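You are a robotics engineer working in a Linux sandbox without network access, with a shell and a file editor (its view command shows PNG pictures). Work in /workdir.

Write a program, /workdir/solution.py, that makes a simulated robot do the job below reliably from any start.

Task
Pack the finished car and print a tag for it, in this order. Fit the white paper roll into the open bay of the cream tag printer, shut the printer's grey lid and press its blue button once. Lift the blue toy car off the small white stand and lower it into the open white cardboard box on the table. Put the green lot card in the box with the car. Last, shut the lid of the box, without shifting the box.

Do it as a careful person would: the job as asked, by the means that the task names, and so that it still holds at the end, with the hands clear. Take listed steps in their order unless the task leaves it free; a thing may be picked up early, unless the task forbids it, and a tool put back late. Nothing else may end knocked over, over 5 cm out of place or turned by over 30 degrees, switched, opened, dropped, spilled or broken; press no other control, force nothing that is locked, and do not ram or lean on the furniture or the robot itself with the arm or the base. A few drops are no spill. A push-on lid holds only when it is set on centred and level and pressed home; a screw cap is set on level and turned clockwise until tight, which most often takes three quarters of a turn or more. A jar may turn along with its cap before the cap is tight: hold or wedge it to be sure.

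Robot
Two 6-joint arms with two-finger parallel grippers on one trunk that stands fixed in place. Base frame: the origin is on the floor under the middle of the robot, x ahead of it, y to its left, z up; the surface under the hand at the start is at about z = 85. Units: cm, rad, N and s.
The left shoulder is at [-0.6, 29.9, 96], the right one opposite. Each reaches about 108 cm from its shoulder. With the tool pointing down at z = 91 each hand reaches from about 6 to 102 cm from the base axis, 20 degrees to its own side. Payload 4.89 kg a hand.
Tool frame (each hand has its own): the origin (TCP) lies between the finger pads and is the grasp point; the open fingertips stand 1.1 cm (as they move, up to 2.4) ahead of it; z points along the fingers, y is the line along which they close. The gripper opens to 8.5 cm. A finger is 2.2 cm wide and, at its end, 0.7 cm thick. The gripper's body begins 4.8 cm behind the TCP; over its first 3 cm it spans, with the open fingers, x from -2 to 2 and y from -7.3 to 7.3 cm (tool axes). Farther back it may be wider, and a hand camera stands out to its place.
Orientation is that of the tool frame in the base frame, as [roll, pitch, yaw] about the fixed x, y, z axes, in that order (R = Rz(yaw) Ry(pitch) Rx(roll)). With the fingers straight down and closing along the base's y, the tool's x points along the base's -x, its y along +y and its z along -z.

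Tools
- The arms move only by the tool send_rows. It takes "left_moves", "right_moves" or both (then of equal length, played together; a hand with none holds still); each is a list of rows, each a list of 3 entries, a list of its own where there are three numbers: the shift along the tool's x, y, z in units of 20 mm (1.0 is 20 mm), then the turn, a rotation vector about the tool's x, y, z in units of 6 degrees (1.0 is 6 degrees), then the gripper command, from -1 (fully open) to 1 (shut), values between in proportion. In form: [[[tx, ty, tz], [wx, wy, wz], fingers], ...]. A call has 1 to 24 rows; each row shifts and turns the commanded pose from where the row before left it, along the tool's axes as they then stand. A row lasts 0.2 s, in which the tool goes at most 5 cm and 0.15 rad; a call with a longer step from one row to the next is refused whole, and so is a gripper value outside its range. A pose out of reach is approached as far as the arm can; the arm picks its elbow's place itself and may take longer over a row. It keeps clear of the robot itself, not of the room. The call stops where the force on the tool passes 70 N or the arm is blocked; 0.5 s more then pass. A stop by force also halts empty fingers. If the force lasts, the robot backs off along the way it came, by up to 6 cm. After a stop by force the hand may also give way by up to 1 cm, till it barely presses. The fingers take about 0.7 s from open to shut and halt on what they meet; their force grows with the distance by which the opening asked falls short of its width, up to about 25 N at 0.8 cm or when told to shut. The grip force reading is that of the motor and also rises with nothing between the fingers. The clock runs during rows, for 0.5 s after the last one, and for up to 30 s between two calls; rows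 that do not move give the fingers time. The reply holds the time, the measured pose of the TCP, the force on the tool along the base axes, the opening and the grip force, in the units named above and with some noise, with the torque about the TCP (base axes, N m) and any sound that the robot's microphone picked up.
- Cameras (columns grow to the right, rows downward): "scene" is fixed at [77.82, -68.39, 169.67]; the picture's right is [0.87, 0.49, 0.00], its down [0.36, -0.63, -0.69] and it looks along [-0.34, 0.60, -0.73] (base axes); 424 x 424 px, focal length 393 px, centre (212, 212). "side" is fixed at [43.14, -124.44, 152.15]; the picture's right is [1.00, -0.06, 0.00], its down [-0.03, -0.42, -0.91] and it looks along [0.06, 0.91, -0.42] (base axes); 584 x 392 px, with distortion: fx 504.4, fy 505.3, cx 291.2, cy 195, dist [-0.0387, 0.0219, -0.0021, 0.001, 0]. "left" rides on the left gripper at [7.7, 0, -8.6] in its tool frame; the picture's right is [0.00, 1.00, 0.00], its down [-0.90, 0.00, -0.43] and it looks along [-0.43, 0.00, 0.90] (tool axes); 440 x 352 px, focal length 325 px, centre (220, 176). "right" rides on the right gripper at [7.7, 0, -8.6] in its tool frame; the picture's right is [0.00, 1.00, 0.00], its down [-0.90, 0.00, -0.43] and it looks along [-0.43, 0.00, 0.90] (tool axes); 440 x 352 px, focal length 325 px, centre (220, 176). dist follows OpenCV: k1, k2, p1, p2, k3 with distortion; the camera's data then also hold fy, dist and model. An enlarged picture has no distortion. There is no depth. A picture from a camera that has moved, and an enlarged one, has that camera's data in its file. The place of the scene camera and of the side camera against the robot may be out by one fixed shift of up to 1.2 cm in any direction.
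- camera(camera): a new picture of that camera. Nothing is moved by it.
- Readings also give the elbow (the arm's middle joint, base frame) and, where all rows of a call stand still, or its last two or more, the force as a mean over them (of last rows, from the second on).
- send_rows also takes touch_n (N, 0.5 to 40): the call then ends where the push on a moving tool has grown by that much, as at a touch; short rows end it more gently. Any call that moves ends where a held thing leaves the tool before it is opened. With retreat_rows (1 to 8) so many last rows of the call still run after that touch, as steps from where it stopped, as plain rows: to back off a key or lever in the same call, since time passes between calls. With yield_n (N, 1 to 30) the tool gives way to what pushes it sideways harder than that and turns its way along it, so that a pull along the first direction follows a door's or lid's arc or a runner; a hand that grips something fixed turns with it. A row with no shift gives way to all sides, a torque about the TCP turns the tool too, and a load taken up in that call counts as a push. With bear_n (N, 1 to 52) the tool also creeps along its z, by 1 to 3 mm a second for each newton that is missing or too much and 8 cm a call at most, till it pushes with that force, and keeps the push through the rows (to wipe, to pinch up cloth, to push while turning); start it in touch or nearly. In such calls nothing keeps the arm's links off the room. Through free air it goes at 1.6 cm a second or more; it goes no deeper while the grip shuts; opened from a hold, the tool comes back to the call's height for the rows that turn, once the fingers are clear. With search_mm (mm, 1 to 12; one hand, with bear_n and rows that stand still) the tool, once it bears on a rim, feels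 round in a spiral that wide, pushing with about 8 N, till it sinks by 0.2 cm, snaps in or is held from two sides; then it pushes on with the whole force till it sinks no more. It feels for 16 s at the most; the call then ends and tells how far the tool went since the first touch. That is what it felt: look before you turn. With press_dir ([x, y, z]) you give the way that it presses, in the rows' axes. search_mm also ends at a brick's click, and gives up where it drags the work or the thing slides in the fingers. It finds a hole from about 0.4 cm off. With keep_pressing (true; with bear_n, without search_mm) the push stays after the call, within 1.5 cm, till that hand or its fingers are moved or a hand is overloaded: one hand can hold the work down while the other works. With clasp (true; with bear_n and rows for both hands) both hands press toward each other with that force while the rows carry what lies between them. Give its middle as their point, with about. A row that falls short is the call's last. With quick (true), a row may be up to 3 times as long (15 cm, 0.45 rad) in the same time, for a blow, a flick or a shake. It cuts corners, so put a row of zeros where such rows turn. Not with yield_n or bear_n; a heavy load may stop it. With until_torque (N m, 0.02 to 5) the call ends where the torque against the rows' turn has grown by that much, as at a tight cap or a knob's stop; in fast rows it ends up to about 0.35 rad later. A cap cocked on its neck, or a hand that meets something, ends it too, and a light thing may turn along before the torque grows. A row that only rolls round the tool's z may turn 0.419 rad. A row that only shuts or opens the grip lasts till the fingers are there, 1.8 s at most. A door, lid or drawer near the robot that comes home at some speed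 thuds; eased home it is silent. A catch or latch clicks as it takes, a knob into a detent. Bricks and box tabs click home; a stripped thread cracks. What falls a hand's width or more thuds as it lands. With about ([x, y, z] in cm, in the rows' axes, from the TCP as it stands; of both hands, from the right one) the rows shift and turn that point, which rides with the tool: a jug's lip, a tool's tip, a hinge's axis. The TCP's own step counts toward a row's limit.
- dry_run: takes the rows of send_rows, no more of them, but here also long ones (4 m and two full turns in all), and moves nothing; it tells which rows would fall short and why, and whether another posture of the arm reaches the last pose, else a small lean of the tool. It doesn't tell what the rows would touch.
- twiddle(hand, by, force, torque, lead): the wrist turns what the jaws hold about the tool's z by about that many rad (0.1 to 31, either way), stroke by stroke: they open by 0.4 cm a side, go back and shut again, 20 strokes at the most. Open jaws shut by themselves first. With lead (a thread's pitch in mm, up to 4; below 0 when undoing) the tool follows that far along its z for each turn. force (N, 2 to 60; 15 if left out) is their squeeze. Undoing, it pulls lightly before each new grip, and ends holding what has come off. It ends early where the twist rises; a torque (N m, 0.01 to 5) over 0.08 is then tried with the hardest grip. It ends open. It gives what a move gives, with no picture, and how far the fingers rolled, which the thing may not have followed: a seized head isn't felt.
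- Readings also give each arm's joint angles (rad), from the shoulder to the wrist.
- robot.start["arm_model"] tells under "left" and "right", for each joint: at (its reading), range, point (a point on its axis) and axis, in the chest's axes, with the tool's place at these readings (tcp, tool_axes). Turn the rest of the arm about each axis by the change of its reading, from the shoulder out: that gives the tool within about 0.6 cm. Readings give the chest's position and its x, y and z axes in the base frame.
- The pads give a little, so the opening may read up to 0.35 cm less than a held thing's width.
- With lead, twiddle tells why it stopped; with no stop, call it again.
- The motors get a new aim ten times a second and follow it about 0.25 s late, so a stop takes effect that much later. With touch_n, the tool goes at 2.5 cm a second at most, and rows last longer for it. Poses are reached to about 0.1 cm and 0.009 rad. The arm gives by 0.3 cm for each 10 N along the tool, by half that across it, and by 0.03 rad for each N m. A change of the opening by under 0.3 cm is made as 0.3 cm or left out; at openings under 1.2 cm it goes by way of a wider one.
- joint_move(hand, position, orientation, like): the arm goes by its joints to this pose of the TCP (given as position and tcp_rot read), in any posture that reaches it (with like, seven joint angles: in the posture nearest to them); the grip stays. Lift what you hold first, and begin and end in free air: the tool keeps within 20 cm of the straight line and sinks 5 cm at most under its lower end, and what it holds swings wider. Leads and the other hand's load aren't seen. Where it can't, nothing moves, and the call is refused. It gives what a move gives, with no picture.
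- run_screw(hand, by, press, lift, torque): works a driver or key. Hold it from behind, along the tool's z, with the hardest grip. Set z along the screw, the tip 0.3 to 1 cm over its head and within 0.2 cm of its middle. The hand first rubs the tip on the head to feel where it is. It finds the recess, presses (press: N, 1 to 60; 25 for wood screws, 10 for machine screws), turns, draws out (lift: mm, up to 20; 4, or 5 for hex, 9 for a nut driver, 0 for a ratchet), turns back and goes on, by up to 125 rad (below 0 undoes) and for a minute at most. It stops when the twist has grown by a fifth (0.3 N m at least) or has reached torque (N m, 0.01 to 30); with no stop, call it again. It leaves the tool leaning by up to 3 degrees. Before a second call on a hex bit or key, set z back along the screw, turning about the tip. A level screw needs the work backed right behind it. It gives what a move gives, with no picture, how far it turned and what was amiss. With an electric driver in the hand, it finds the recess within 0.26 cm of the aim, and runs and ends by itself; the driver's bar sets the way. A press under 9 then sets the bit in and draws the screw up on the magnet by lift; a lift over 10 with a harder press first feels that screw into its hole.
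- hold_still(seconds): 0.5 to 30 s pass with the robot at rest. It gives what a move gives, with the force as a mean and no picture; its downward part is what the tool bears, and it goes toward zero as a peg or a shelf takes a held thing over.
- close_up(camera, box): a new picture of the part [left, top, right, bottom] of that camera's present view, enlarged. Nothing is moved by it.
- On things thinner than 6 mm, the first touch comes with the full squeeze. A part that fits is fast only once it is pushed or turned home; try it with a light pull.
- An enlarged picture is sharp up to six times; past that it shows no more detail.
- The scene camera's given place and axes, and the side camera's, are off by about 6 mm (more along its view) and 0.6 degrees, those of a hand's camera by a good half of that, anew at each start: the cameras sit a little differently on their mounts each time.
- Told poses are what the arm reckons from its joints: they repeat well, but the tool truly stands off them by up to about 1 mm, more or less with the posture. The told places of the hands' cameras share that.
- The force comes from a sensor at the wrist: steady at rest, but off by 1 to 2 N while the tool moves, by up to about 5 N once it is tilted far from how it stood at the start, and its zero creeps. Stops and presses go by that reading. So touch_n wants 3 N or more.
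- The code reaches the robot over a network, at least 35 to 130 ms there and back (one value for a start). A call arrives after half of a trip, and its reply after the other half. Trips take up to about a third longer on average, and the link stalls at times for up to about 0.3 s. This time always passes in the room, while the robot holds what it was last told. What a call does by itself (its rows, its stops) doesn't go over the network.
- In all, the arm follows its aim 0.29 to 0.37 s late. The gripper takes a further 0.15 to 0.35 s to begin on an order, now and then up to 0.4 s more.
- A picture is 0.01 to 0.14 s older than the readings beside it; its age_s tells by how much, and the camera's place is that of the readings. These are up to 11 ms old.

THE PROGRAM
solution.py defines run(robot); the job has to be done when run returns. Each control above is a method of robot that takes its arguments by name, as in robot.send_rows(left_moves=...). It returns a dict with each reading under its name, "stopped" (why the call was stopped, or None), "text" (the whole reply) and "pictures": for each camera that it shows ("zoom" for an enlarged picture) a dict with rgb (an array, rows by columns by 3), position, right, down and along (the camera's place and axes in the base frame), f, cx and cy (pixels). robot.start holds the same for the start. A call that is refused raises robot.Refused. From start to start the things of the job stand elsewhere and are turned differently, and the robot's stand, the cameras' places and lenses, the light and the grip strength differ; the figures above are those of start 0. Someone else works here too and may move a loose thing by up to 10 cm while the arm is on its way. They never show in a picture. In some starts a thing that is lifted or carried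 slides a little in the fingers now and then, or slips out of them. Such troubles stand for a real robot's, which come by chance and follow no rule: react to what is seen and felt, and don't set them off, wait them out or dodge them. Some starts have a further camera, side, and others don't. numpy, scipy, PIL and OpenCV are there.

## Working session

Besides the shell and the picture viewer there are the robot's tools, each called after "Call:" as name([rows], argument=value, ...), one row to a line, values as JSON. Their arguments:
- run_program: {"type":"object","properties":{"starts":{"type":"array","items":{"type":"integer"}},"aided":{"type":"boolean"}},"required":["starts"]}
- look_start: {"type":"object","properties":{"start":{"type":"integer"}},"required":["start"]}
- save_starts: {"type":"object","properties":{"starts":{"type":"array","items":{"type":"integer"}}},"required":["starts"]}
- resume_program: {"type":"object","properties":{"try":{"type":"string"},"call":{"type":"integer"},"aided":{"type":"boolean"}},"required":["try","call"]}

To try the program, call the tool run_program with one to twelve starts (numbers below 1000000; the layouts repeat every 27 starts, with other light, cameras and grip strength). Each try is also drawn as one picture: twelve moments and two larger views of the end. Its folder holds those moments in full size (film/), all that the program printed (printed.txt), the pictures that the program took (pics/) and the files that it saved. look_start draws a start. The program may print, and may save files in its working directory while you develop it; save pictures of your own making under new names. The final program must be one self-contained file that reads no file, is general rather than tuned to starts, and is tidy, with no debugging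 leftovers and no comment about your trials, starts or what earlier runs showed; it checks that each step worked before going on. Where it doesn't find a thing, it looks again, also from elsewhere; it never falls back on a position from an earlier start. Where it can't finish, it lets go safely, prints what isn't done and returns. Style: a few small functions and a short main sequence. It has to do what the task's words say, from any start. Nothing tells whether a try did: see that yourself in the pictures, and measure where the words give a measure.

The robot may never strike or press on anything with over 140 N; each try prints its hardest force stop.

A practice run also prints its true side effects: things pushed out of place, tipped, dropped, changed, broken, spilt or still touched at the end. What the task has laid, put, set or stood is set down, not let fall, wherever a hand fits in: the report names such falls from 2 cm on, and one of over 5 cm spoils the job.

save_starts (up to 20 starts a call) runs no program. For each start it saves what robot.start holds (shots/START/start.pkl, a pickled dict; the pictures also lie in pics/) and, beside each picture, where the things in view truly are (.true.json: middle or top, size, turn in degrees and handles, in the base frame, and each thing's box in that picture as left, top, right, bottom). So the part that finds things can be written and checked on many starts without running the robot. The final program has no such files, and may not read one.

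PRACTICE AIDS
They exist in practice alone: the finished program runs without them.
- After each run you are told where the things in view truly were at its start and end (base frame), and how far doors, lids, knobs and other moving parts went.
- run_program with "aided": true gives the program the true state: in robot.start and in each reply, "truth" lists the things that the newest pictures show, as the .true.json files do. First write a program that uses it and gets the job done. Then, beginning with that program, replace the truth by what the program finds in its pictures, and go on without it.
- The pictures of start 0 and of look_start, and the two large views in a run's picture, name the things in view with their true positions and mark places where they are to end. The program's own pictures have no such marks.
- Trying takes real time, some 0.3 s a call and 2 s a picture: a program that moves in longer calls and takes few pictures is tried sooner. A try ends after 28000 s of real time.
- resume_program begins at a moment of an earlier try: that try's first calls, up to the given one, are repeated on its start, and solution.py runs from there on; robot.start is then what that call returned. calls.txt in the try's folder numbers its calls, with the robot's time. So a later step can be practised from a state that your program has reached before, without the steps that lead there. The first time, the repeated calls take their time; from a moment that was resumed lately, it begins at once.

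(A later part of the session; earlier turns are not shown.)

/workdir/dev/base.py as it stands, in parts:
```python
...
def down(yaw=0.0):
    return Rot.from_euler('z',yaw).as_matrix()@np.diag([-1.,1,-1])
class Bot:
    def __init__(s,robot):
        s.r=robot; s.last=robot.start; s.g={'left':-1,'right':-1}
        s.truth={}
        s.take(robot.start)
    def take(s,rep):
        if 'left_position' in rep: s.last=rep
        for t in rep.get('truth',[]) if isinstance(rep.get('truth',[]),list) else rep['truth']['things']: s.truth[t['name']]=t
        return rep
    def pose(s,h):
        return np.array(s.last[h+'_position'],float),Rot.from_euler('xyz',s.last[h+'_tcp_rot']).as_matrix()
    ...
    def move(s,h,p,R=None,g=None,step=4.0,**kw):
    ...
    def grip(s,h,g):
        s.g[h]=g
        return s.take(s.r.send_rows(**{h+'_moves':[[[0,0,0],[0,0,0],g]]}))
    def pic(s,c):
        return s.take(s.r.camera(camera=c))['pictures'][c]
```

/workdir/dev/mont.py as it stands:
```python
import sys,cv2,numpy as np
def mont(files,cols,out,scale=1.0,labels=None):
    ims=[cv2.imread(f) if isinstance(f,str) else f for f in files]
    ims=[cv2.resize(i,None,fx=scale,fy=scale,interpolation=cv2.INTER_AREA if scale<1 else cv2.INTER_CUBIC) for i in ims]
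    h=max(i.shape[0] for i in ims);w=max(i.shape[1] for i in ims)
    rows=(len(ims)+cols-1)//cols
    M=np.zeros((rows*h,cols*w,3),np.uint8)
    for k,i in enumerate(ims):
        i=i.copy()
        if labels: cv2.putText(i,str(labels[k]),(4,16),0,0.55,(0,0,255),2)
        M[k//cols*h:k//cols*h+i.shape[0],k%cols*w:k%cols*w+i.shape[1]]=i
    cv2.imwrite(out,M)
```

View /workdir/view/m1.png

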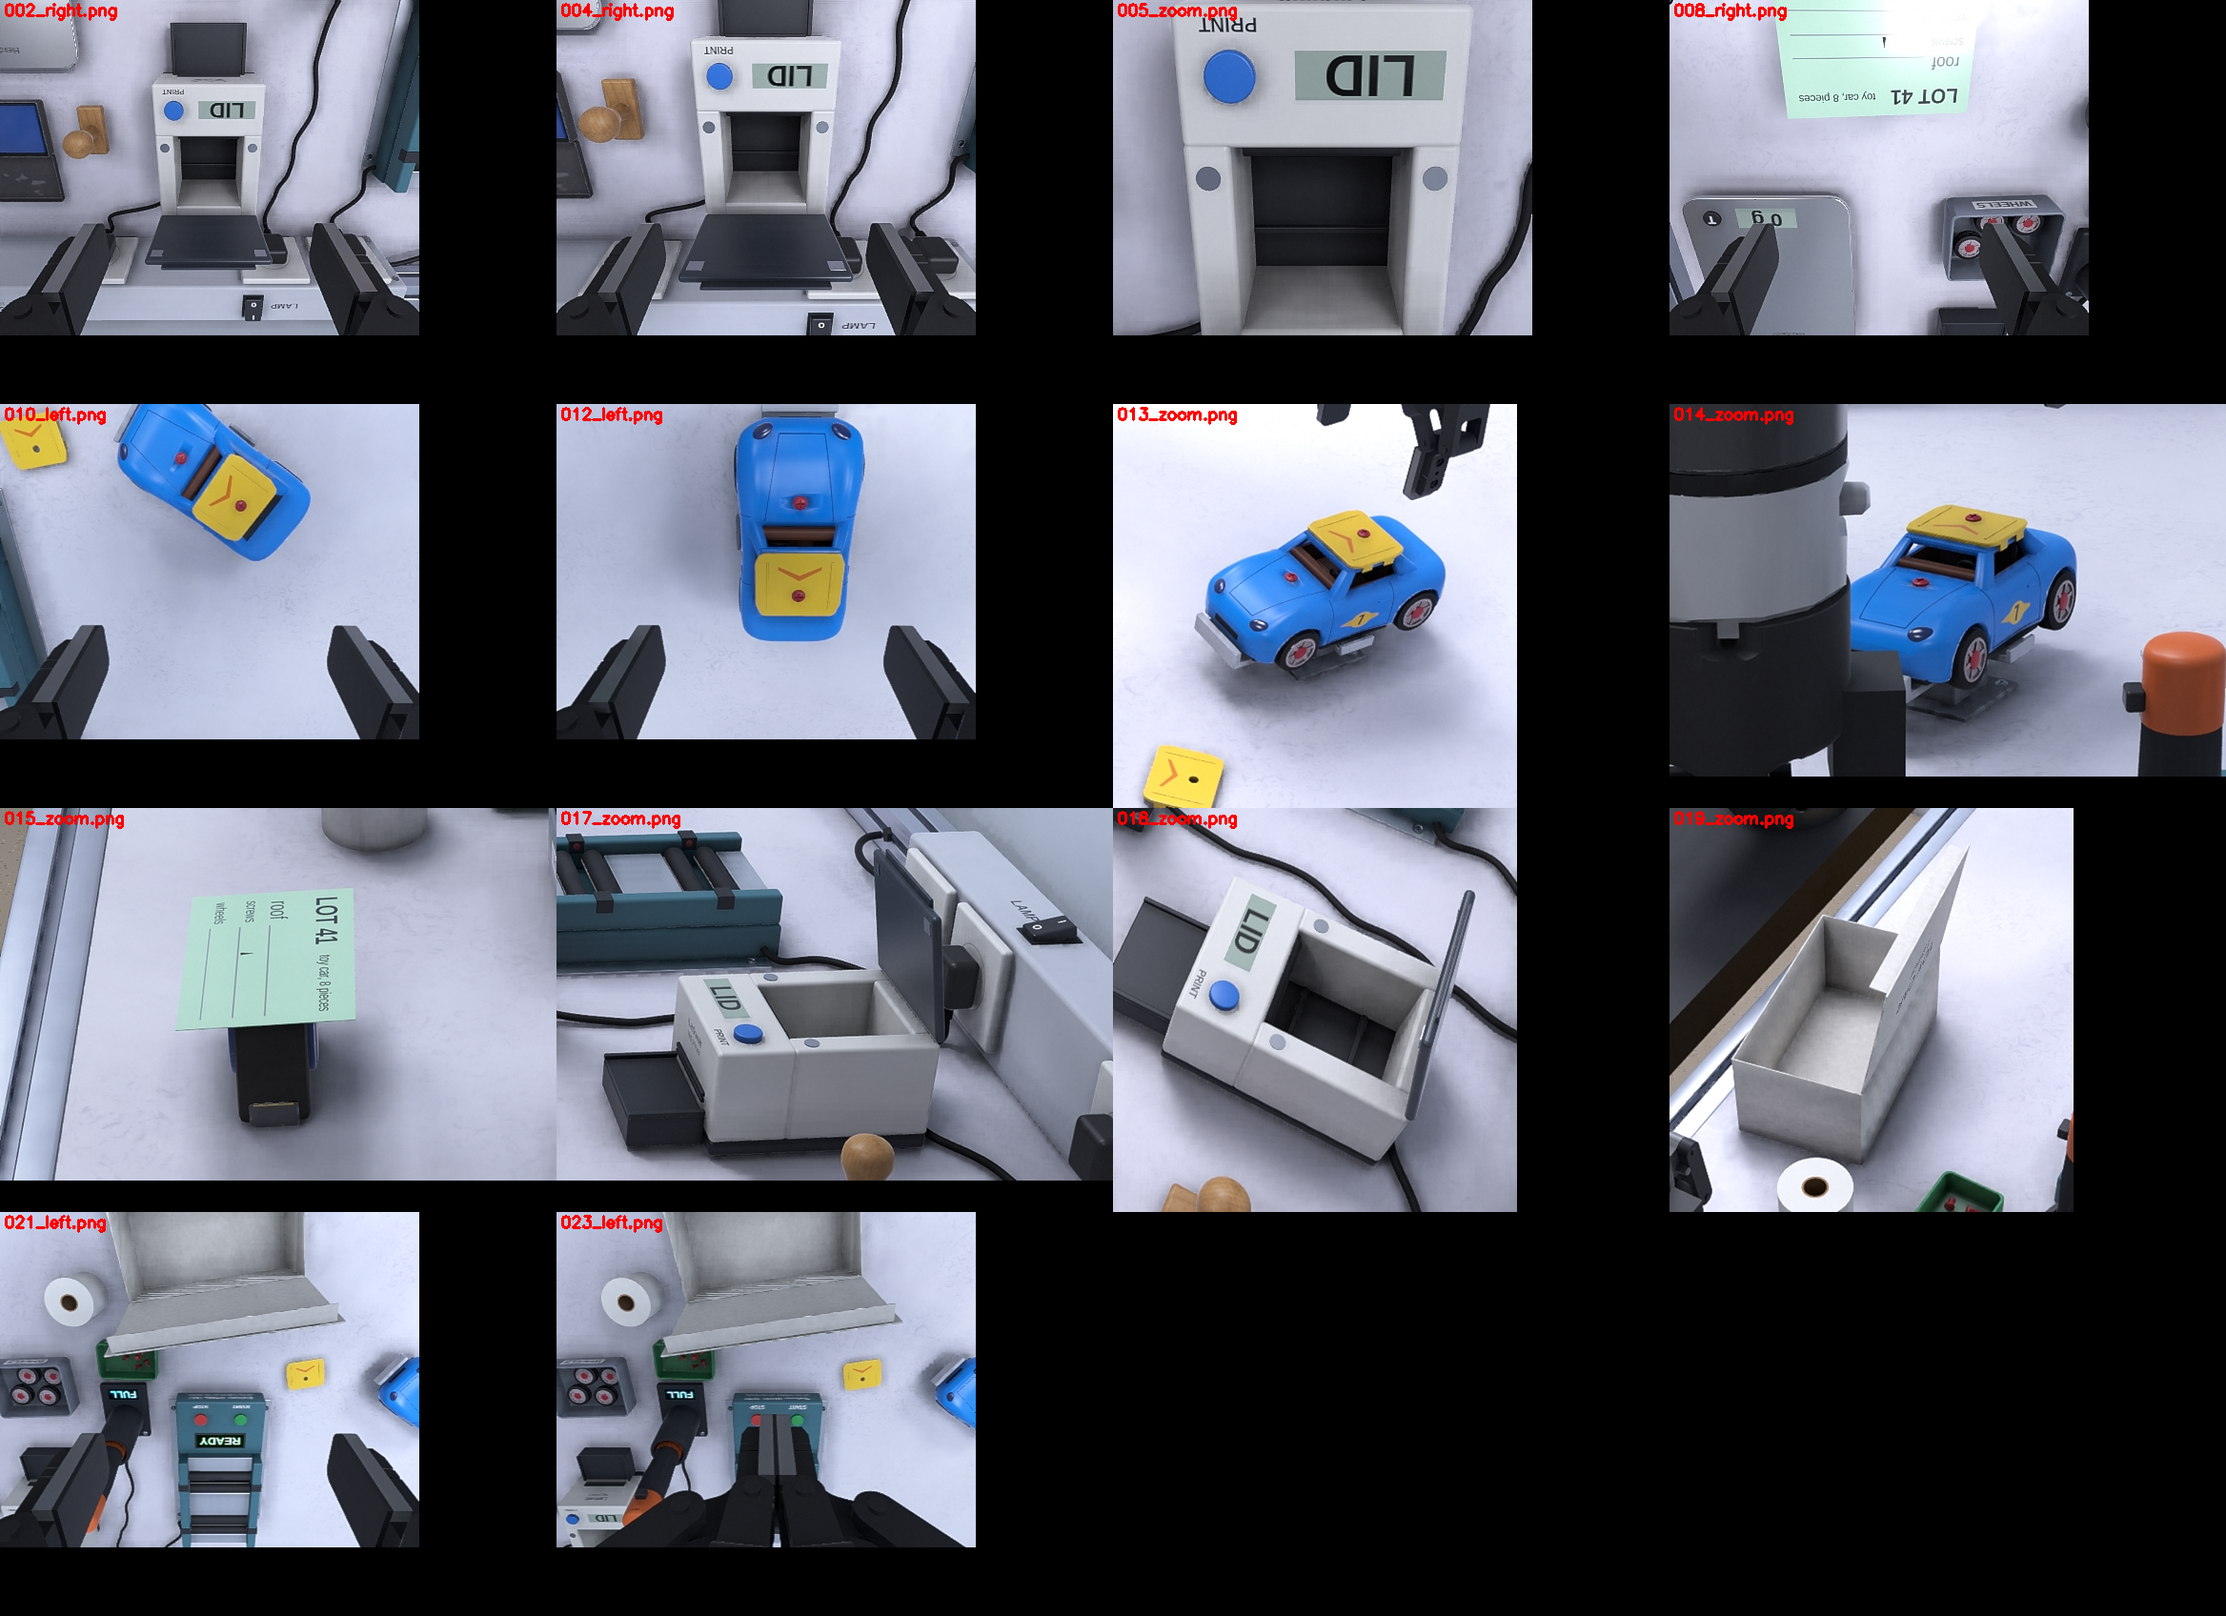

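```bash
cd /workdir; cat > solution.py <<'E'
import sys; sys.path.insert(0,'/workdir/dev')
from base import *
def proj(c,P):
    d=np.array(P)-c['position']; z=d@c['along']
    return np.array([c['cx']+c['f']*(d@c['right'])/z,c['cy']+c['f']*(d@c['down'])/z]),z
def zoom(b,cam,P,half):
    c=b.pic(cam); u,z=proj(c,P); r=half*c['f']/z
    H,W=c['rgb'].shape[:2]; a=W/H
    return b.r.close_up(camera=cam,box=[float(u[0]-r*a),float(u[1]-r),float(u[0]+r*a),float(u[1]+r)])
def run(robot):
    b=Bot(robot)
    b.move('right',[50,-25,125],down(0))
    # left camera looks horizontally along -y at the right hand, which closes along x
    b.move('right',[50,-25,125],down(np.pi/2))
    al=np.array([0,-1.,0])
    Rl=Rot.from_euler('x',-np.radians(90-25.5)).as_matrix()@down(-np.pi/2)
    print(Rl, Rl@np.array([-.43,0,.9]))
    b.move('left',[50,12,125],down(-np.pi/2))
    b.move('left',[50,12,121],Rl)
    for g in (-1,-0.37,0.3,1):
        r=b.grip('right',g); print(g,r['right_gripper_width'],r['right_position'])
        zoom(b,'left',np.array(r['right_position'])+[0,0,5],9)
    b.move('right',[50,-25,125],down(0),g=-1)
    b.pic('left')
E
```

```text
(no output)
```

Call:
run_program(starts=[0])

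```text
start 0: the program ran to its end; ended at 18 s after 18 calls; force stops 0; side effects: none; picture: runs/004_start0/film.png
truly, at the start (base frame, cm): tag roll middle [44.0, -15.0, 88.0], turned -42.0 degrees; printer roll bay top [84.4, -25.5, 86.4], turned -90.0 degrees; printer lid middle [89.1, -25.5, 98.4], turned to 80.0 degrees (shut 0.0, open 105.0); print button middle [77.5, -28.9, 93.5], slid to -0.0 (shut 0.0, open 0.3); toy car middle [58.7, 34.2, 91.5], turned -35.0 degrees; toy box middle [36.6, 1.7, 89.3], turned -81.0 degrees; lot card middle [39.0, -37.0, 91.7], turned -90.0 degrees; box lid middle [43.1, 2.7, 99.8], turned to 100.0 degrees (shut 0.0, open 150.0); direction switch middle [61.6, -11.5, 103.9], slid to -0.5 (shut -0.5, open 0.5); cordless screwdriver middle [63.5, -11.5, 97.5], turned -90.0 degrees; tape measure middle [39.0, -37.0, 88.3], turned -90.0 degrees; spare wheel middle [55.7, -25.3, 86.0], turned -47.0 degrees; parts tray middle [57.5, -24.5, 86.8], turned -88.0 degrees; spare wheel middle [55.8, -21.5, 86.0], turned -82.0 degrees; spare wheel middle [59.1, -27.2, 86.0], turned -71.0 degrees; spare wheel middle [59.3, -23.1, 86.0], turned -58.0 degrees
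truly, at the end (base frame, cm): tag roll middle [44.0, -15.0, 88.0], turned -42.0 degrees; printer roll bay top [84.4, -25.5, 86.4], turned -90.0 degrees; printer lid middle [89.1, -25.5, 98.4], turned to 80.0 degrees (shut 0.0, open 105.0); print button middle [77.5, -28.9, 93.5], slid to -0.0 (shut 0.0, open 0.3); toy car middle [58.7, 34.2, 91.5], turned -35.0 degrees; toy box middle [36.6, 1.7, 89.3], turned -81.0 degrees; lot card middle [39.0, -37.0, 91.7], turned -90.0 degrees; box lid middle [43.1, 2.7, 99.8], turned to 100.0 degrees (shut 0.0, open 150.0); direction switch middle [61.6, -11.5, 103.9], slid to -0.5 (shut -0.5, open 0.5); cordless screwdriver middle [63.5, -11.5, 97.5], turned -90.0 degrees; start button middle [61.9, 6.5, 88.7], slid to -0.0 (shut 0.0, open 0.3); car roof middle [56.0, 16.5, 85.3], turned -80.0 degrees; front left wheel middle [58.9, 28.1, 89.7], turned to 0.0 degrees (shut 0.0, open 360.0); stop button middle [61.9, 0.5, 88.7], slid to -0.0 (shut 0.0, open 0.3); car roof middle [59.7, 35.6, 94.1], turned -35.0 degrees; spare wheel middle [55.7, -25.3, 86.0], turned -47.0 degrees
truly, parts that move: printer lid turns from 0 (shut) to 105 (open) degrees: 80 at the start, 80 to 80 on the way, 80 at the end; print button slides from 0 (shut) to 3 (open) mm: -0 at the start, -0 to -0 on the way, -0 at the end; box lid turns from 0 (shut) to 150 (open) degrees: 100 at the start, 100 to 100 on the way, 100 at the end; direction switch slides from -5 (shut) to 5 (open) mm: -5 at the start, -5 to -5 on the way, -5 at the end; start button slides from 0 (shut) to 3 (open) mm: -0 at the start, -0 to -0 on the way, -0 at the end; front left wheel turns from 0 (shut) to 360 (open) degrees: 0 at the start, 0 to 0 on the way, 0 at the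 end; stop button slides from 0 (shut) to 3 (open) mm: -0 at the start, -0 to -0 on the way, -0 at the end; front right wheel turns from 0 (shut) to 360 (open) degrees: 0 at the start, 0 to 0 on the way, 0 at the end
[[-2.22044605e-16  1.00000000e+00  0.00000000e+00]
 [ 4.30511097e-01  9.55926664e-17 -9.02585284e-01]
 [-9.02585284e-01 -2.00414193e-16 -4.30511097e-01]] [ 9.54791801e-17 -9.97446528e-01  6.51685143e-04]
-1 8.51 [49.97, -24.98, 125.02]
-0.37 5.79 [49.97, -24.98, 125.02]
0.3 3.01 [49.97, -24.99, 125.02]
1 0.0 [49.97, -24.99, 125.02]
```

```bash
cd /workdir; cat > dev/t1.py <<'E'
import sys,glob,json; sys.path.insert(0,'dev')
from mont import mont
import numpy as np,cv2
f=sorted(glob.glob('runs/004_start0/pics/*zoom.png'))
ims=[]
for x in f:
    c=json.load(open(x[:-3]+'json')); im=cv2.imread(x); im=cv2.resize(im,None,fx=2,fy=2,interpolation=cv2.INTER_CUBIC)
    im=(255*(im/255.)**0.5).astype(np.uint8)
    def pr(P):
        d=np.array(P)-c['position']; z=d@c['along']
        return (int(2*(c['cx']+c['f']*(d@c['right'])/z)),int(2*(c['cy']+c['f']*(d@c['down'])/z)))
    for k in range(-8,9):
        for j in range(-3,14):
            cv2.circle(im,pr([49.97+k,-24.98+1.1,125.02+j]),3 if (k==0 or j==0) else 1,(0,0,255),-1)
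    ims.append(im[:,40:-40])
mont(ims,2,'view/m1.png')
E
python3 dev/t1.py
```

```text
(no output)
```

View /workdir/view/m1.png

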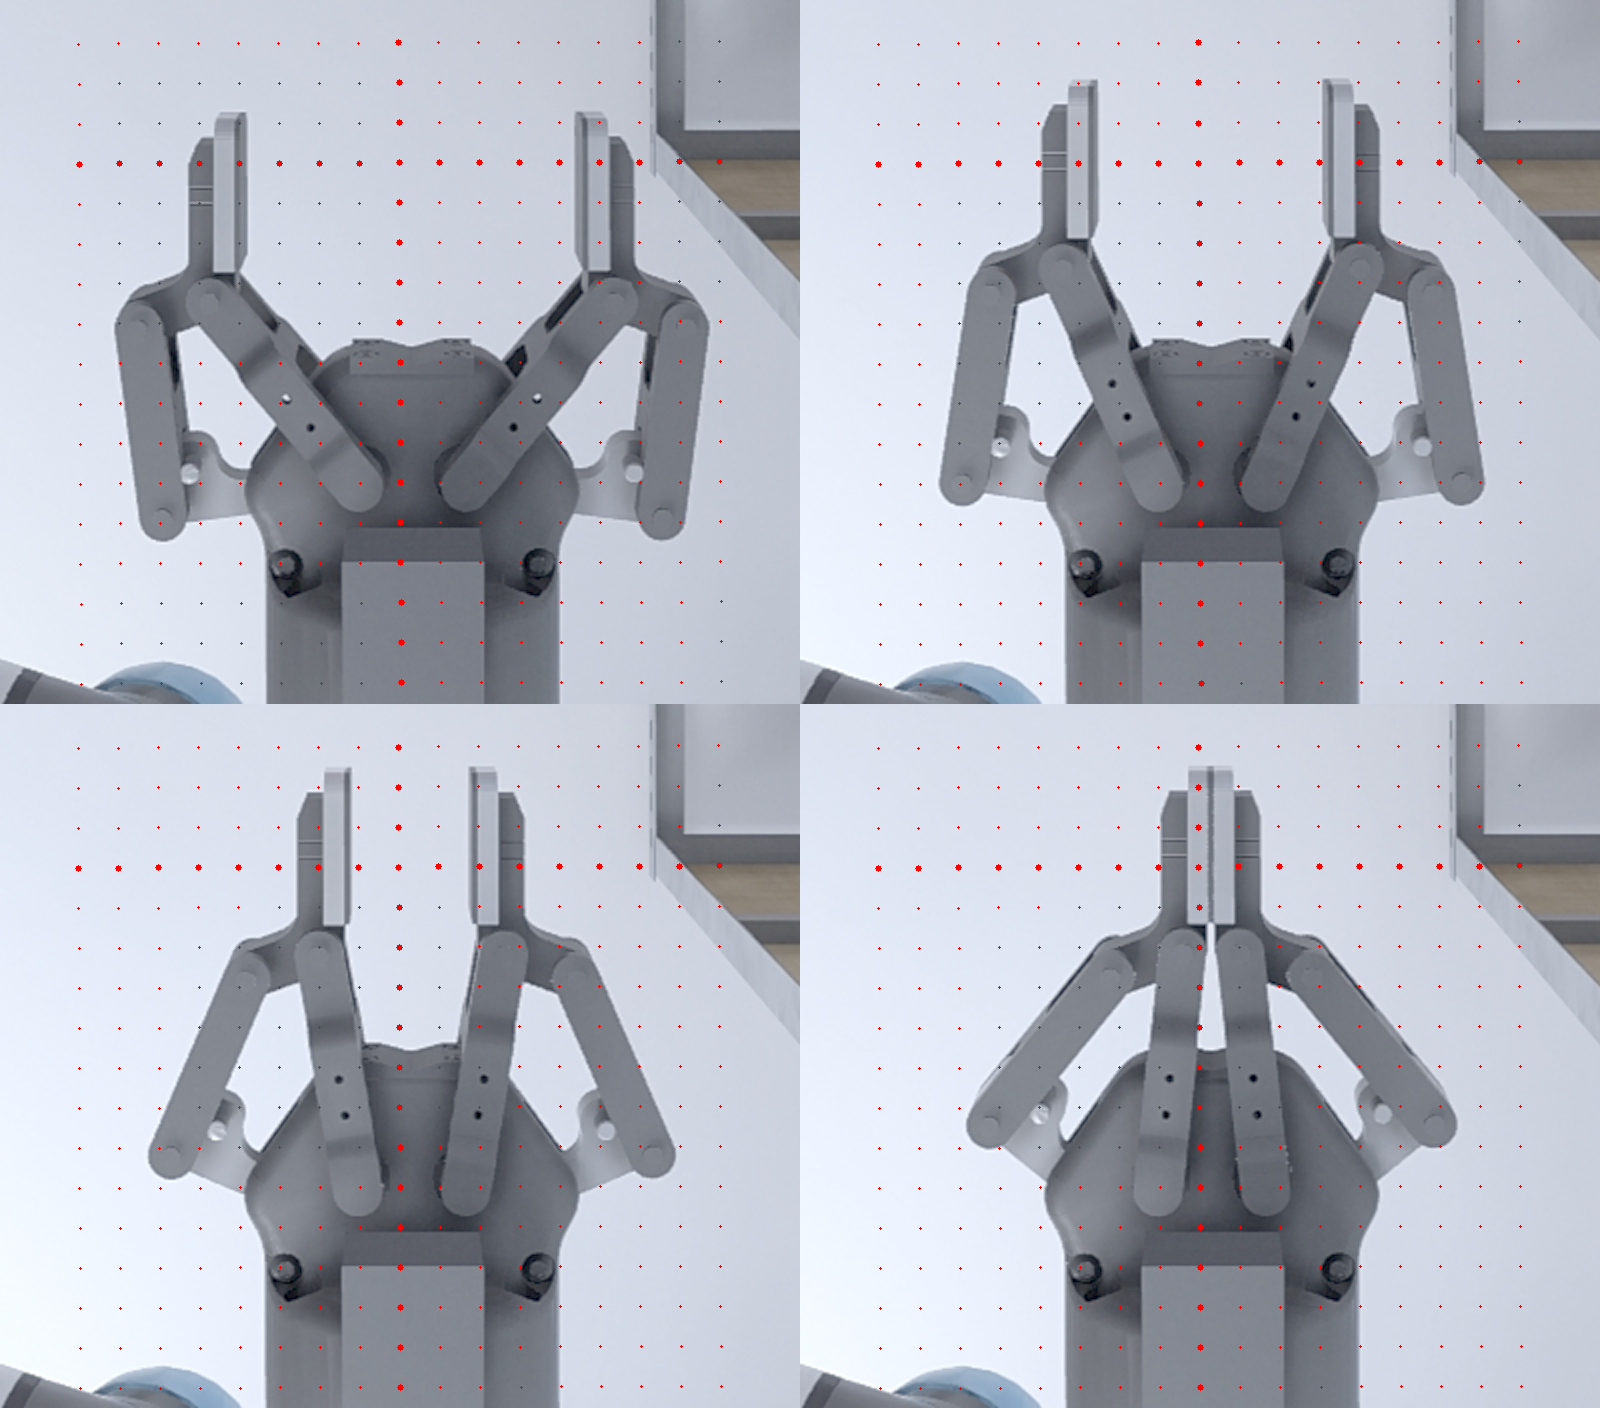

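```bash
cd /workdir; cat > dev/viz.py <<'E'
import sys,glob,json
from mont import mont
import numpy as np,cv2
def load(x):
    c=json.load(open(x[:-3]+'json')); c={k:(np.array(v) if isinstance(v,list) else v) for k,v in c.items()}
    c['bgr']=cv2.imread(x); c['rgb']=c['bgr'][...,::-1].copy(); return c
def proj(c,P):
    d=np.asarray(P,float)-c['position']; z=d@c['along']
    x=d@c['right']/z;y=d@c['down']/z
    if 'dist' in c:
        k1,k2,p1,p2,k3=c['dist'];r=x*x+y*y;s=1+k1*r+k2*r*r+k3*r**3
        x,y=x*s+2*p1*x*y+p2*(r+2*x*x),y*s+p1*(r+2*y*y)+2*p2*x*y
    return np.stack([c['cx']+c['f']*x,c['cy']+c.get('fy',c['f'])*y],-1)
def ortho(c,o,ex,ey,w,h,ppc=30,gamma=1,grid=True):
    u,v=np.meshgrid((np.arange(int(w*ppc))-w*ppc/2)/ppc,(np.arange(int(h*ppc))-h*ppc/2)/ppc)
    P=np.array(o,float)+u[...,None]*np.array(ex,float)+v[...,None]*np.array(ey,float)
    q=(proj(c,P)-0.5).astype(np.float32)
    im=cv2.remap(c['bgr'],q[...,0],q[...,1],cv2.INTER_CUBIC)
    im=(255*(im/255.)**gamma).astype(np.uint8)
    if grid:
      for i in range(-int(w/2),int(w/2)+1):
        for j in range(-int(h/2),int(h/2)+1):
            cv2.circle(im,(int(w*ppc/2+i*ppc),int(h*ppc/2+j*ppc)),2 if (i%5==0 and j%5==0) or i==0 or j==0 else 1,(0,0,255),-1)
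    return im
E
cat > dev/t1.py <<'E'
import sys; sys.path.insert(0,'dev')
from viz import *
d='runs/003_start0/pics/'
a=np.radians(-35); ex=[np.cos(a),np.sin(a),0]; ey=[np.sin(a),-np.cos(a),0]
ims=[ortho(load(d+'004_right.png'),[84.4,-25.5,93.3],[0,1,0],[1,0,0],16,22,32,0.7),
ortho(load(d+'004_right.png'),[84.4,-25.5,86.6],[0,1,0],[1,0,0],16,22,32,0.45),
ortho(load(d+'012_left.png'),[58.7,34.2,91.5],ex,ey,16,22,32,0.8)]
mont(ims,3,'view/m1.png')
E
python3 dev/t1.py
```

```text
(no output)
```

View /workdir/view/m1.png

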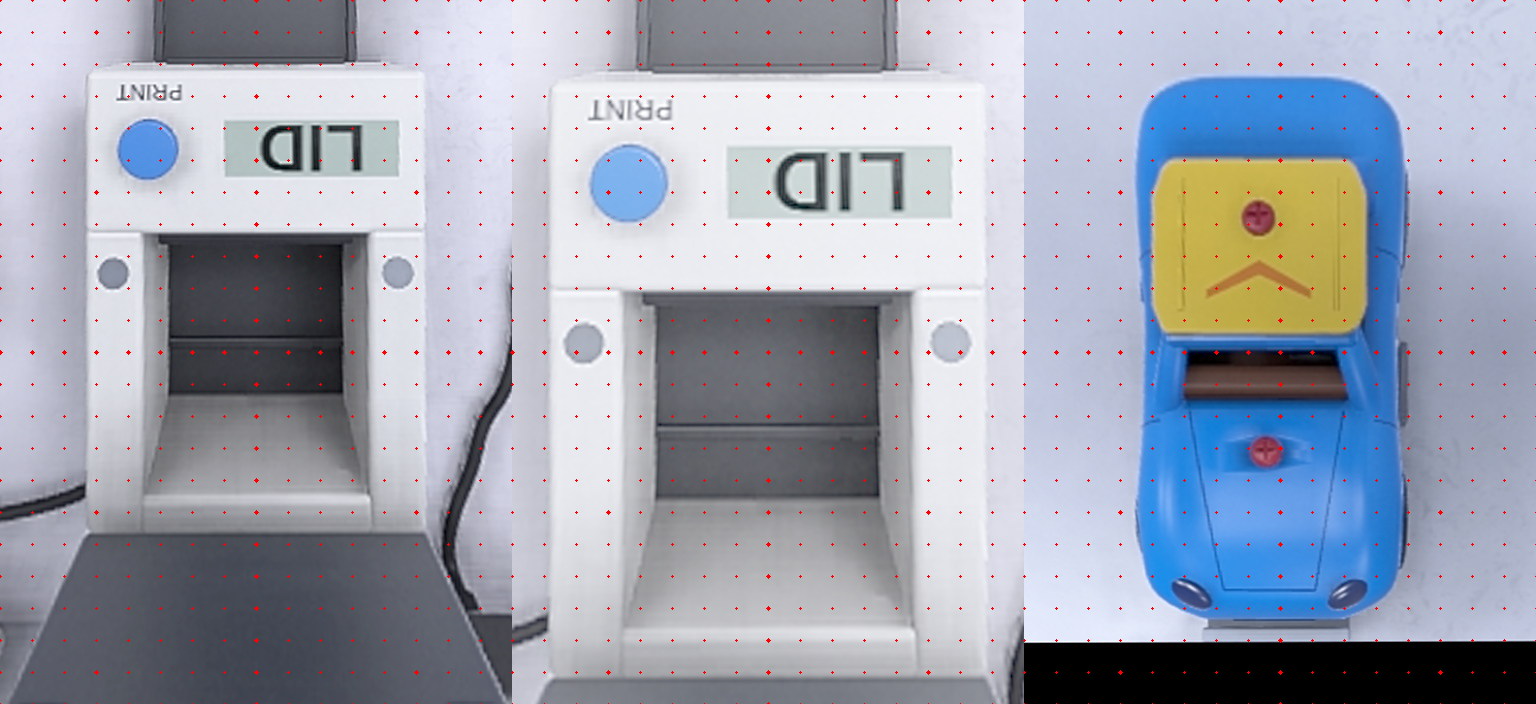

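```bash
cd /workdir; cat >> dev/base.py <<'E'
def proj(c,P):
    d=np.array(P)-c['position']; z=d@c['along']
    return np.array([c['cx']+c['f']*(d@c['right'])/z,c['cy']+c['f']*(d@c['down'])/z]),z
def zoom(b,cam,P,half):
    c=b.robot_start[cam] if cam in ('scene','side') else b.pic(cam)
    u,z=proj(c,P); r=half*c['f']/z
    H,W=c['rgb'].shape[:2]; a=W/H
    u=np.clip(u,[r*a,r],[W-r*a,H-r])
    return b.take(b.r.close_up(camera=cam,box=[float(u[0]-r*a),float(u[1]-r),float(u[0]+r*a),float(u[1]+r)]))
def show(tag,r,h):
    print(tag,r[h+'_position'],'F',r[h+'_contact_force'],'w',r[h+'_gripper_width'],r[h+'_grip_force'],r['stopped'],[l for l in r['text'].split('\n') if not l.startswith(('left','right','chest','t:'))])
def rx(a): return Rot.from_euler('x',a,degrees=True).as_matrix()
def ry(a): return Rot.from_euler('y',a,degrees=True).as_matrix()
def rz(a): return Rot.from_euler('z',a,degrees=True).as_matrix()
def gw(w): return float(np.clip(1-2*w/8.5,-1,1))
E
sed -i "s/s.truth={}/s.truth={}; s.robot_start=robot.start['pictures']/" dev/base.py
cat > solution.py <<'E'
import sys; sys.path.insert(0,'/workdir/dev')
from base import *
def run(robot):
    b=Bot(robot); h='right'
    b.move(h,[44,-15,108],down(-np.pi/2))
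    b.move(h,[44,-15,91.9])
    show('grip',b.grip(h,1),h)
    b.move(h,[44,-15,104]); b.pic(h)
    show('w',robot.hold_still(seconds=1),h)
    b.move(h,[60,-30,112],down(0))
    b.move(h,[82,-25.5,105],down(0)); b.pic(h)
    b.move(h,[84.3,-25.5,102],down(0)); zoom(b,'side',[84,-25,98],12)
    show('in',b.move(h,[84.3,-25.5,94.5],down(0),step=0.5,touch_n=4),h)
    zoom(b,'side',[84,-25,98],12)
    show('rel',b.grip(h,gw(7)),h)
    b.move(h,[81,-25.5,108],down(0)); b.pic(h); print(b.truth['tag roll'])
    b.move(h,[81,-25.5,110],down(0),g=1)
    b.move(h,[90.3,-25.5,108],down(0))
    show('behind',b.move(h,[90.3,-25.5,104.6],down(0),step=0.5,touch_n=4),h)
    zoom(b,'side',[84,-25,98],12)
    for a in (70,55,40,25,12,0):
        r=8.3;t=np.radians(a)
        p=np.array([89.8-r*np.cos(t)+1.1*np.sin(t)+0.4*np.sin(t),-25.5,93.8+r*np.sin(t)+0.4*np.cos(t)+2.4])
        show(a,b.move(h,p,down(0),step=0.6),h)
        b.pic(h); print(b.truth['printer lid']['now'])
    b.move(h,[80,-25.5,105],down(0),g=-1); b.pic(h)
    b.move(h,[77.5,-28.9,98],down(0),g=1)
    show('btn',b.move(h,[77.5,-28.9,95.5],down(0),step=0.3,touch_n=6),h)
    b.move(h,[78,-25.5,110],down(0),g=-1); b.pic(h)
    robot.hold_still(seconds=2); b.pic(h)
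    zoom(b,'scene',[78,-25,90],12)
E
```

```text
(no output)
```

Call:
run_program(starts=[0], aided=true)

```text
start 0: the program ran to its end; ended at 47 s after 41 calls; force stops 0; side effects: none; picture: runs/005_start0/film.png
truly, at the start (base frame, cm): tag roll middle [44.0, -15.0, 88.0], turned -42.0 degrees; printer roll bay top [84.4, -25.5, 86.4], turned -90.0 degrees; printer lid middle [89.1, -25.5, 98.4], turned to 80.0 degrees (shut 0.0, open 105.0); print button middle [77.5, -28.9, 93.5], slid to -0.0 (shut 0.0, open 0.3); toy car middle [58.7, 34.2, 91.5], turned -35.0 degrees; toy box middle [36.6, 1.7, 89.3], turned -81.0 degrees; lot card middle [39.0, -37.0, 91.7], turned -90.0 degrees; box lid middle [43.1, 2.7, 99.8], turned to 100.0 degrees (shut 0.0, open 150.0); direction switch middle [61.6, -11.5, 103.9], slid to -0.5 (shut -0.5, open 0.5); cordless screwdriver middle [63.5, -11.5, 97.5], turned -90.0 degrees; tape measure middle [39.0, -37.0, 88.3], turned -90.0 degrees; spare wheel middle [55.7, -25.3, 86.0], turned -47.0 degrees; parts tray middle [57.5, -24.5, 86.8], turned -88.0 degrees; spare wheel middle [55.8, -21.5, 86.0], turned -82.0 degrees; spare wheel middle [59.1, -27.2, 86.0], turned -71.0 degrees; spare wheel middle [59.3, -23.1, 86.0], turned -58.0 degrees
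truly, at the end (base frame, cm): tag roll middle [84.4, -25.5, 89.9], turned 46.0 degrees; printer lid middle [85.1, -25.5, 93.9], turned to -0.0 degrees (shut 0.0, open 105.0); print button middle [77.5, -28.9, 93.5], slid to -0.0 (shut 0.0, open 0.3); toy car middle [58.7, 34.2, 91.5], turned -35.0 degrees; toy box middle [36.5, 2.6, 89.3], turned -80.0 degrees; lot card middle [39.0, -37.0, 91.7], turned -90.0 degrees; box lid middle [47.2, 4.4, 96.9], turned to 150.0 degrees (shut 0.0, open 150.0); tag printer middle [79.9, -25.5, 89.2], turned -90.0 degrees; cordless screwdriver middle [63.5, -11.5, 97.5], turned -90.0 degrees; rubber stamp middle [82.0, -40.0, 88.9], turned 0.0 degrees; charging dock cord middle [83.3, -14.2, 85.5]; charging dock plug middle [97.8, -17.2, 90.8], turned -90.0 degrees; lamp switch middle [101.9, -20.0, 96.0], turned to -12.0 degrees (shut -12.0, open 12.0); spare wheel middle [59.3, -23.1, 86.0], turned -58.0 degrees; spare wheel middle [59.1, -27.2, 86.0], turned -71.0 degrees; tag printer cord middle [93.9, -35.0, 85.7]
truly, parts that move: printer lid turns from 0 (shut) to 105 (open) degrees: 80 at the start, 0 to 80 on the way, -0 at the end; print button slides from 0 (shut) to 3 (open) mm: -0 at the start, -0 to 2.4 on the way, -0 at the end; box lid turns from 0 (shut) to 150 (open) degrees: 100 at the start, 100 to 150 on the way, 150 at the end; direction switch slides from -5 (shut) to 5 (open) mm: -5 at the start, -5 to -5 on the way, -5 at the end; lamp switch turns from -12 (shut) to 12 (open) degrees: -12 at the start, -12 to -12 on the way, -12 at the end
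grip [44.07, -14.92, 91.88] F [-0.2, 0.1, -0.2] w 5.68 24.5 None []
w [44.03, -14.93, 104.03] F [-0.1, -0.1, -1.0] w 5.68 24.6 None []
stopped stopped in row 16 (right hand): the force on the tool changed by as much as was asked; the commanded pose now lies on the row's line, as far along as the tool got
in [84.29, -25.52, 95.22] F [-0.1, 0.2, -0.7] w 5.63 24.3 stopped in row 16 (right hand): the force on the tool changed by as much as was asked; the commanded pose now lies on the row's line, as far along as the tool got ["stopped in row 16 (right hand): the force on the tool changed by as much as was asked; the commanded pose now lies on the row's line, as far along as the tool got"]
rel [84.3, -25.53, 95.22] F [-0.1, 0.2, 0.2] w 7.01 0.0 None []
{'name': 'tag roll', 'centre': [84.4, -25.5, 89.9], 'size': [5.8, 5.8, 6.0], 'yaw': 46.0, 'tilt': 0, 'foot_top_z': [86.9, 92.9]}
behind [90.25, -25.54, 104.55] F [0.1, -0.2, 0.1] w 0.0 18.6 None []
70 [88.37, -25.45, 104.19] F [0.4, -0.1, -0.4] w 0.0 19.1 None []
69.8
55 [86.29, -25.51, 103.26] F [0.2, 0.2, 0.3] w 0.0 18.9 None []
54.3
40 [84.4, -25.53, 101.84] F [0.3, -0.2, -0.1] w 0.0 19.1 None []
38.5
25 [82.95, -25.47, 100.13] F [0.0, 0.2, 0.3] w 0.0 19.4 None []
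24.0
12 [82.03, -25.51, 98.32] F [0.1, -0.2, 0.4] w 0.0 18.9 None []
11.1
0 [81.42, -25.5, 96.54] F [0.5, 0.1, 0.4] w 0.0 19.4 None ['heard: click']
0.0
stopped stopped in row 9 (right hand): the force on the tool changed by as much as was asked; the commanded pose now lies on the row's line, as far along as the tool got
btn [77.53, -28.9, 96.0] F [0.4, -0.1, 2.4] w 0.0 15.5 stopped in row 9 (right hand): the force on the tool changed by as much as was asked; the commanded pose now lies on the row's line, as far along as the tool got ['heard: click', "stopped in row 9 (right hand): the force on the tool changed by as much as was asked; the commanded pose now lies on the row's line, as far along as the tool got"]
```

```bash
cd /workdir; cat > dev/pics.py <<'E'
import sys,glob; sys.path.insert(0,'dev')
from mont import mont
# usage: pics.py run cols scale idx...
d=glob.glob(f'runs/{sys.argv[1]}*')[0]
f=[x for x in sorted(glob.glob(d+'/pics/*.png')) if not x.split('/')[-1].startswith('000')]
print(len(f),[x.split('/')[-1][:-4] for x in f])
if len(sys.argv)>4: f=[f[int(i)] for i in sys.argv[4:]]
mont(f,int(sys.argv[2]),'view/m1.png',float(sys.argv[3]),labels=[x.split('/')[-1][:-4] for x in f])
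E
python3 dev/pics.py 005 4 0.8 0 1 3 4 5 11 12 13 14 15
```

```text
16 ['006_right', '011_right', '013_zoom', '016_zoom', '019_right', '024_zoom', '026_right', '029_right', '031_right', '033_right', '035_right', '038_right', '040_right', '045_right', '047_right', '048_zoom']
```

View /workdir/view/m1.png

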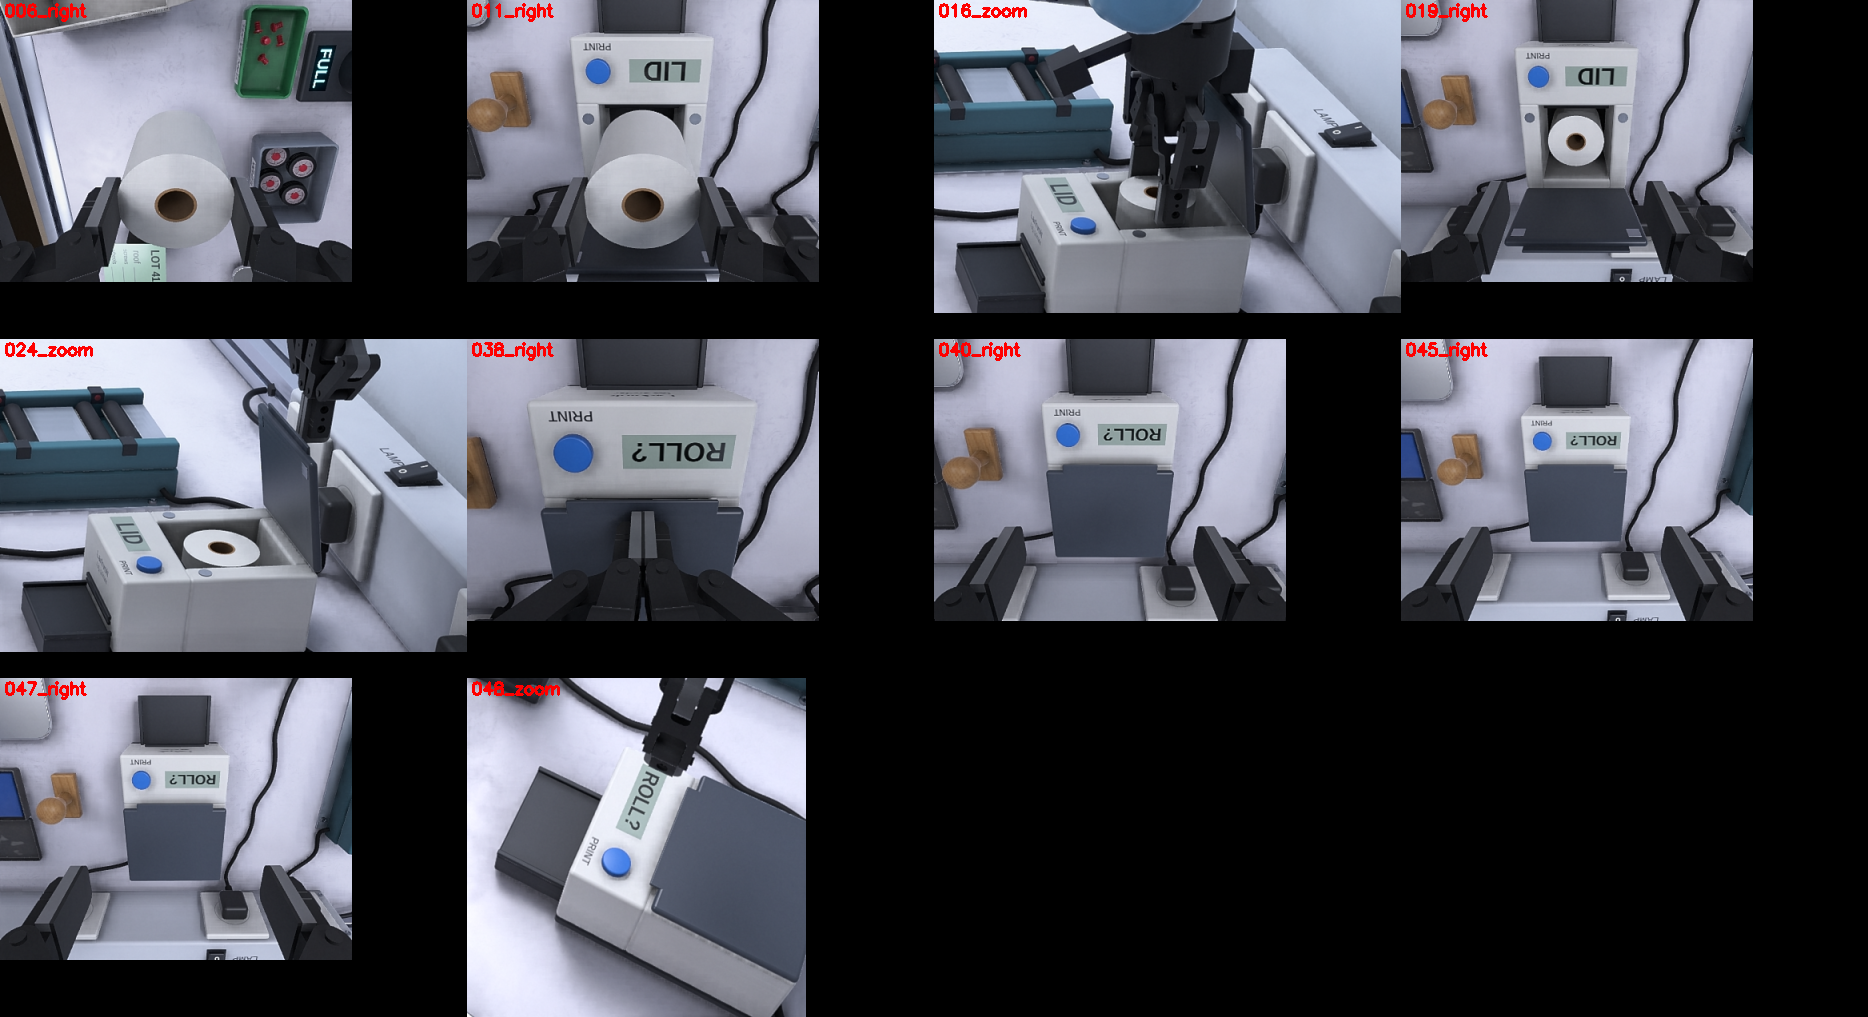

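```bash
cd /workdir; cat > solution.py <<'E'
import sys; sys.path.insert(0,'/workdir/dev')
from base import *
def run(robot):
    b=Bot(robot); h='right'; L='left'
    b.move(h,[50,-55,122],rx(45)@down(0))
    b.move(L,[44,-15,115],down(np.pi/2)); b.pic(L)
    b.move(L,[44,-15,91.0-2.2+1.95])
    show('grip',b.grip(L,1),L)
    b.move(L,[44,-15,104]); b.pic(L)
    RL=rx(-45)@down(np.pi/2); C=np.array([48,-28,103.])
    show('tilt',b.move(L,C-RL[:,2]*(3-2.2+1.95),RL),L); b.pic(L)
    print(b.last['left_joint angles'],b.truth['tag roll'])
    RR=rx(45)@down(0)
    d=0.8
    b.move(h,C-RR[:,2]*(2.9+1.9-d+6),RR); b.pic(h)
    show('at',b.move(h,C-RR[:,2]*(2.9+1.9-d),RR,step=1),h); b.pic(h); b.pic(L)
    zoom(b,'scene',C,16)
    show('take',b.grip(h,1),h); print(b.last['left_contact_force'])
    show('rel',b.grip(L,-1),L)
    b.move(L,C-RL[:,2]*14,RL); b.pic(h)
    b.move(L,[45,15,122],down(0))
    b.move(h,[60,-30,112],down(0))
    b.move(h,[82,-25.5,106],down(0)); b.pic(h); print(b.truth['tag roll'])
    b.move(h,[84.3,-25.5,102],down(0))
    show('in',b.move(h,[84.3,-25.5,94.3],down(0),step=0.5,touch_n=4),h)
    zoom(b,'side',[84,-25,98],12); print(b.truth['tag roll'])
    b.move(h,b.pose(h)[0]+[0,0,0.1])
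    show('rel',b.grip(h,gw(6.6)),h)
    b.move(h,[81,-25.5,108],down(0)); b.pic(h); print(b.truth['tag roll'])
    b.move(h,[81,-25.5,110],down(0),g=1)
    b.move(h,[90.3,-25.5,108],down(0))
    show('behind',b.move(h,[90.3,-25.5,104.6],down(0),step=0.5,touch_n=4),h)
    for a in (60,40,20,0):
        r=8.3;t=np.radians(a)
        p=np.array([89.8-r*np.cos(t)+1.1*np.sin(t)+0.4*np.sin(t),-25.5,93.8+r*np.sin(t)+0.4*np.cos(t)+2.4])
        show(a,b.move(h,p,down(0),step=0.6),h)
    b.move(h,[80,-25.5,105],down(0),g=-1); b.pic(h)
    b.move(h,[77.5,-28.9,98],down(0),g=1)
    show('btn',b.move(h,[77.5,-28.9,95.5],down(0),step=0.3,touch_n=6),h)
    show('up',b.move(h,[76,-25.5,110],down(0),g=-1),h); b.pic(h)
    show('wait',robot.hold_still(seconds=2),h); b.pic(h)
    zoom(b,'scene',[78,-25,90],12)
E
```

```text
(no output)
```

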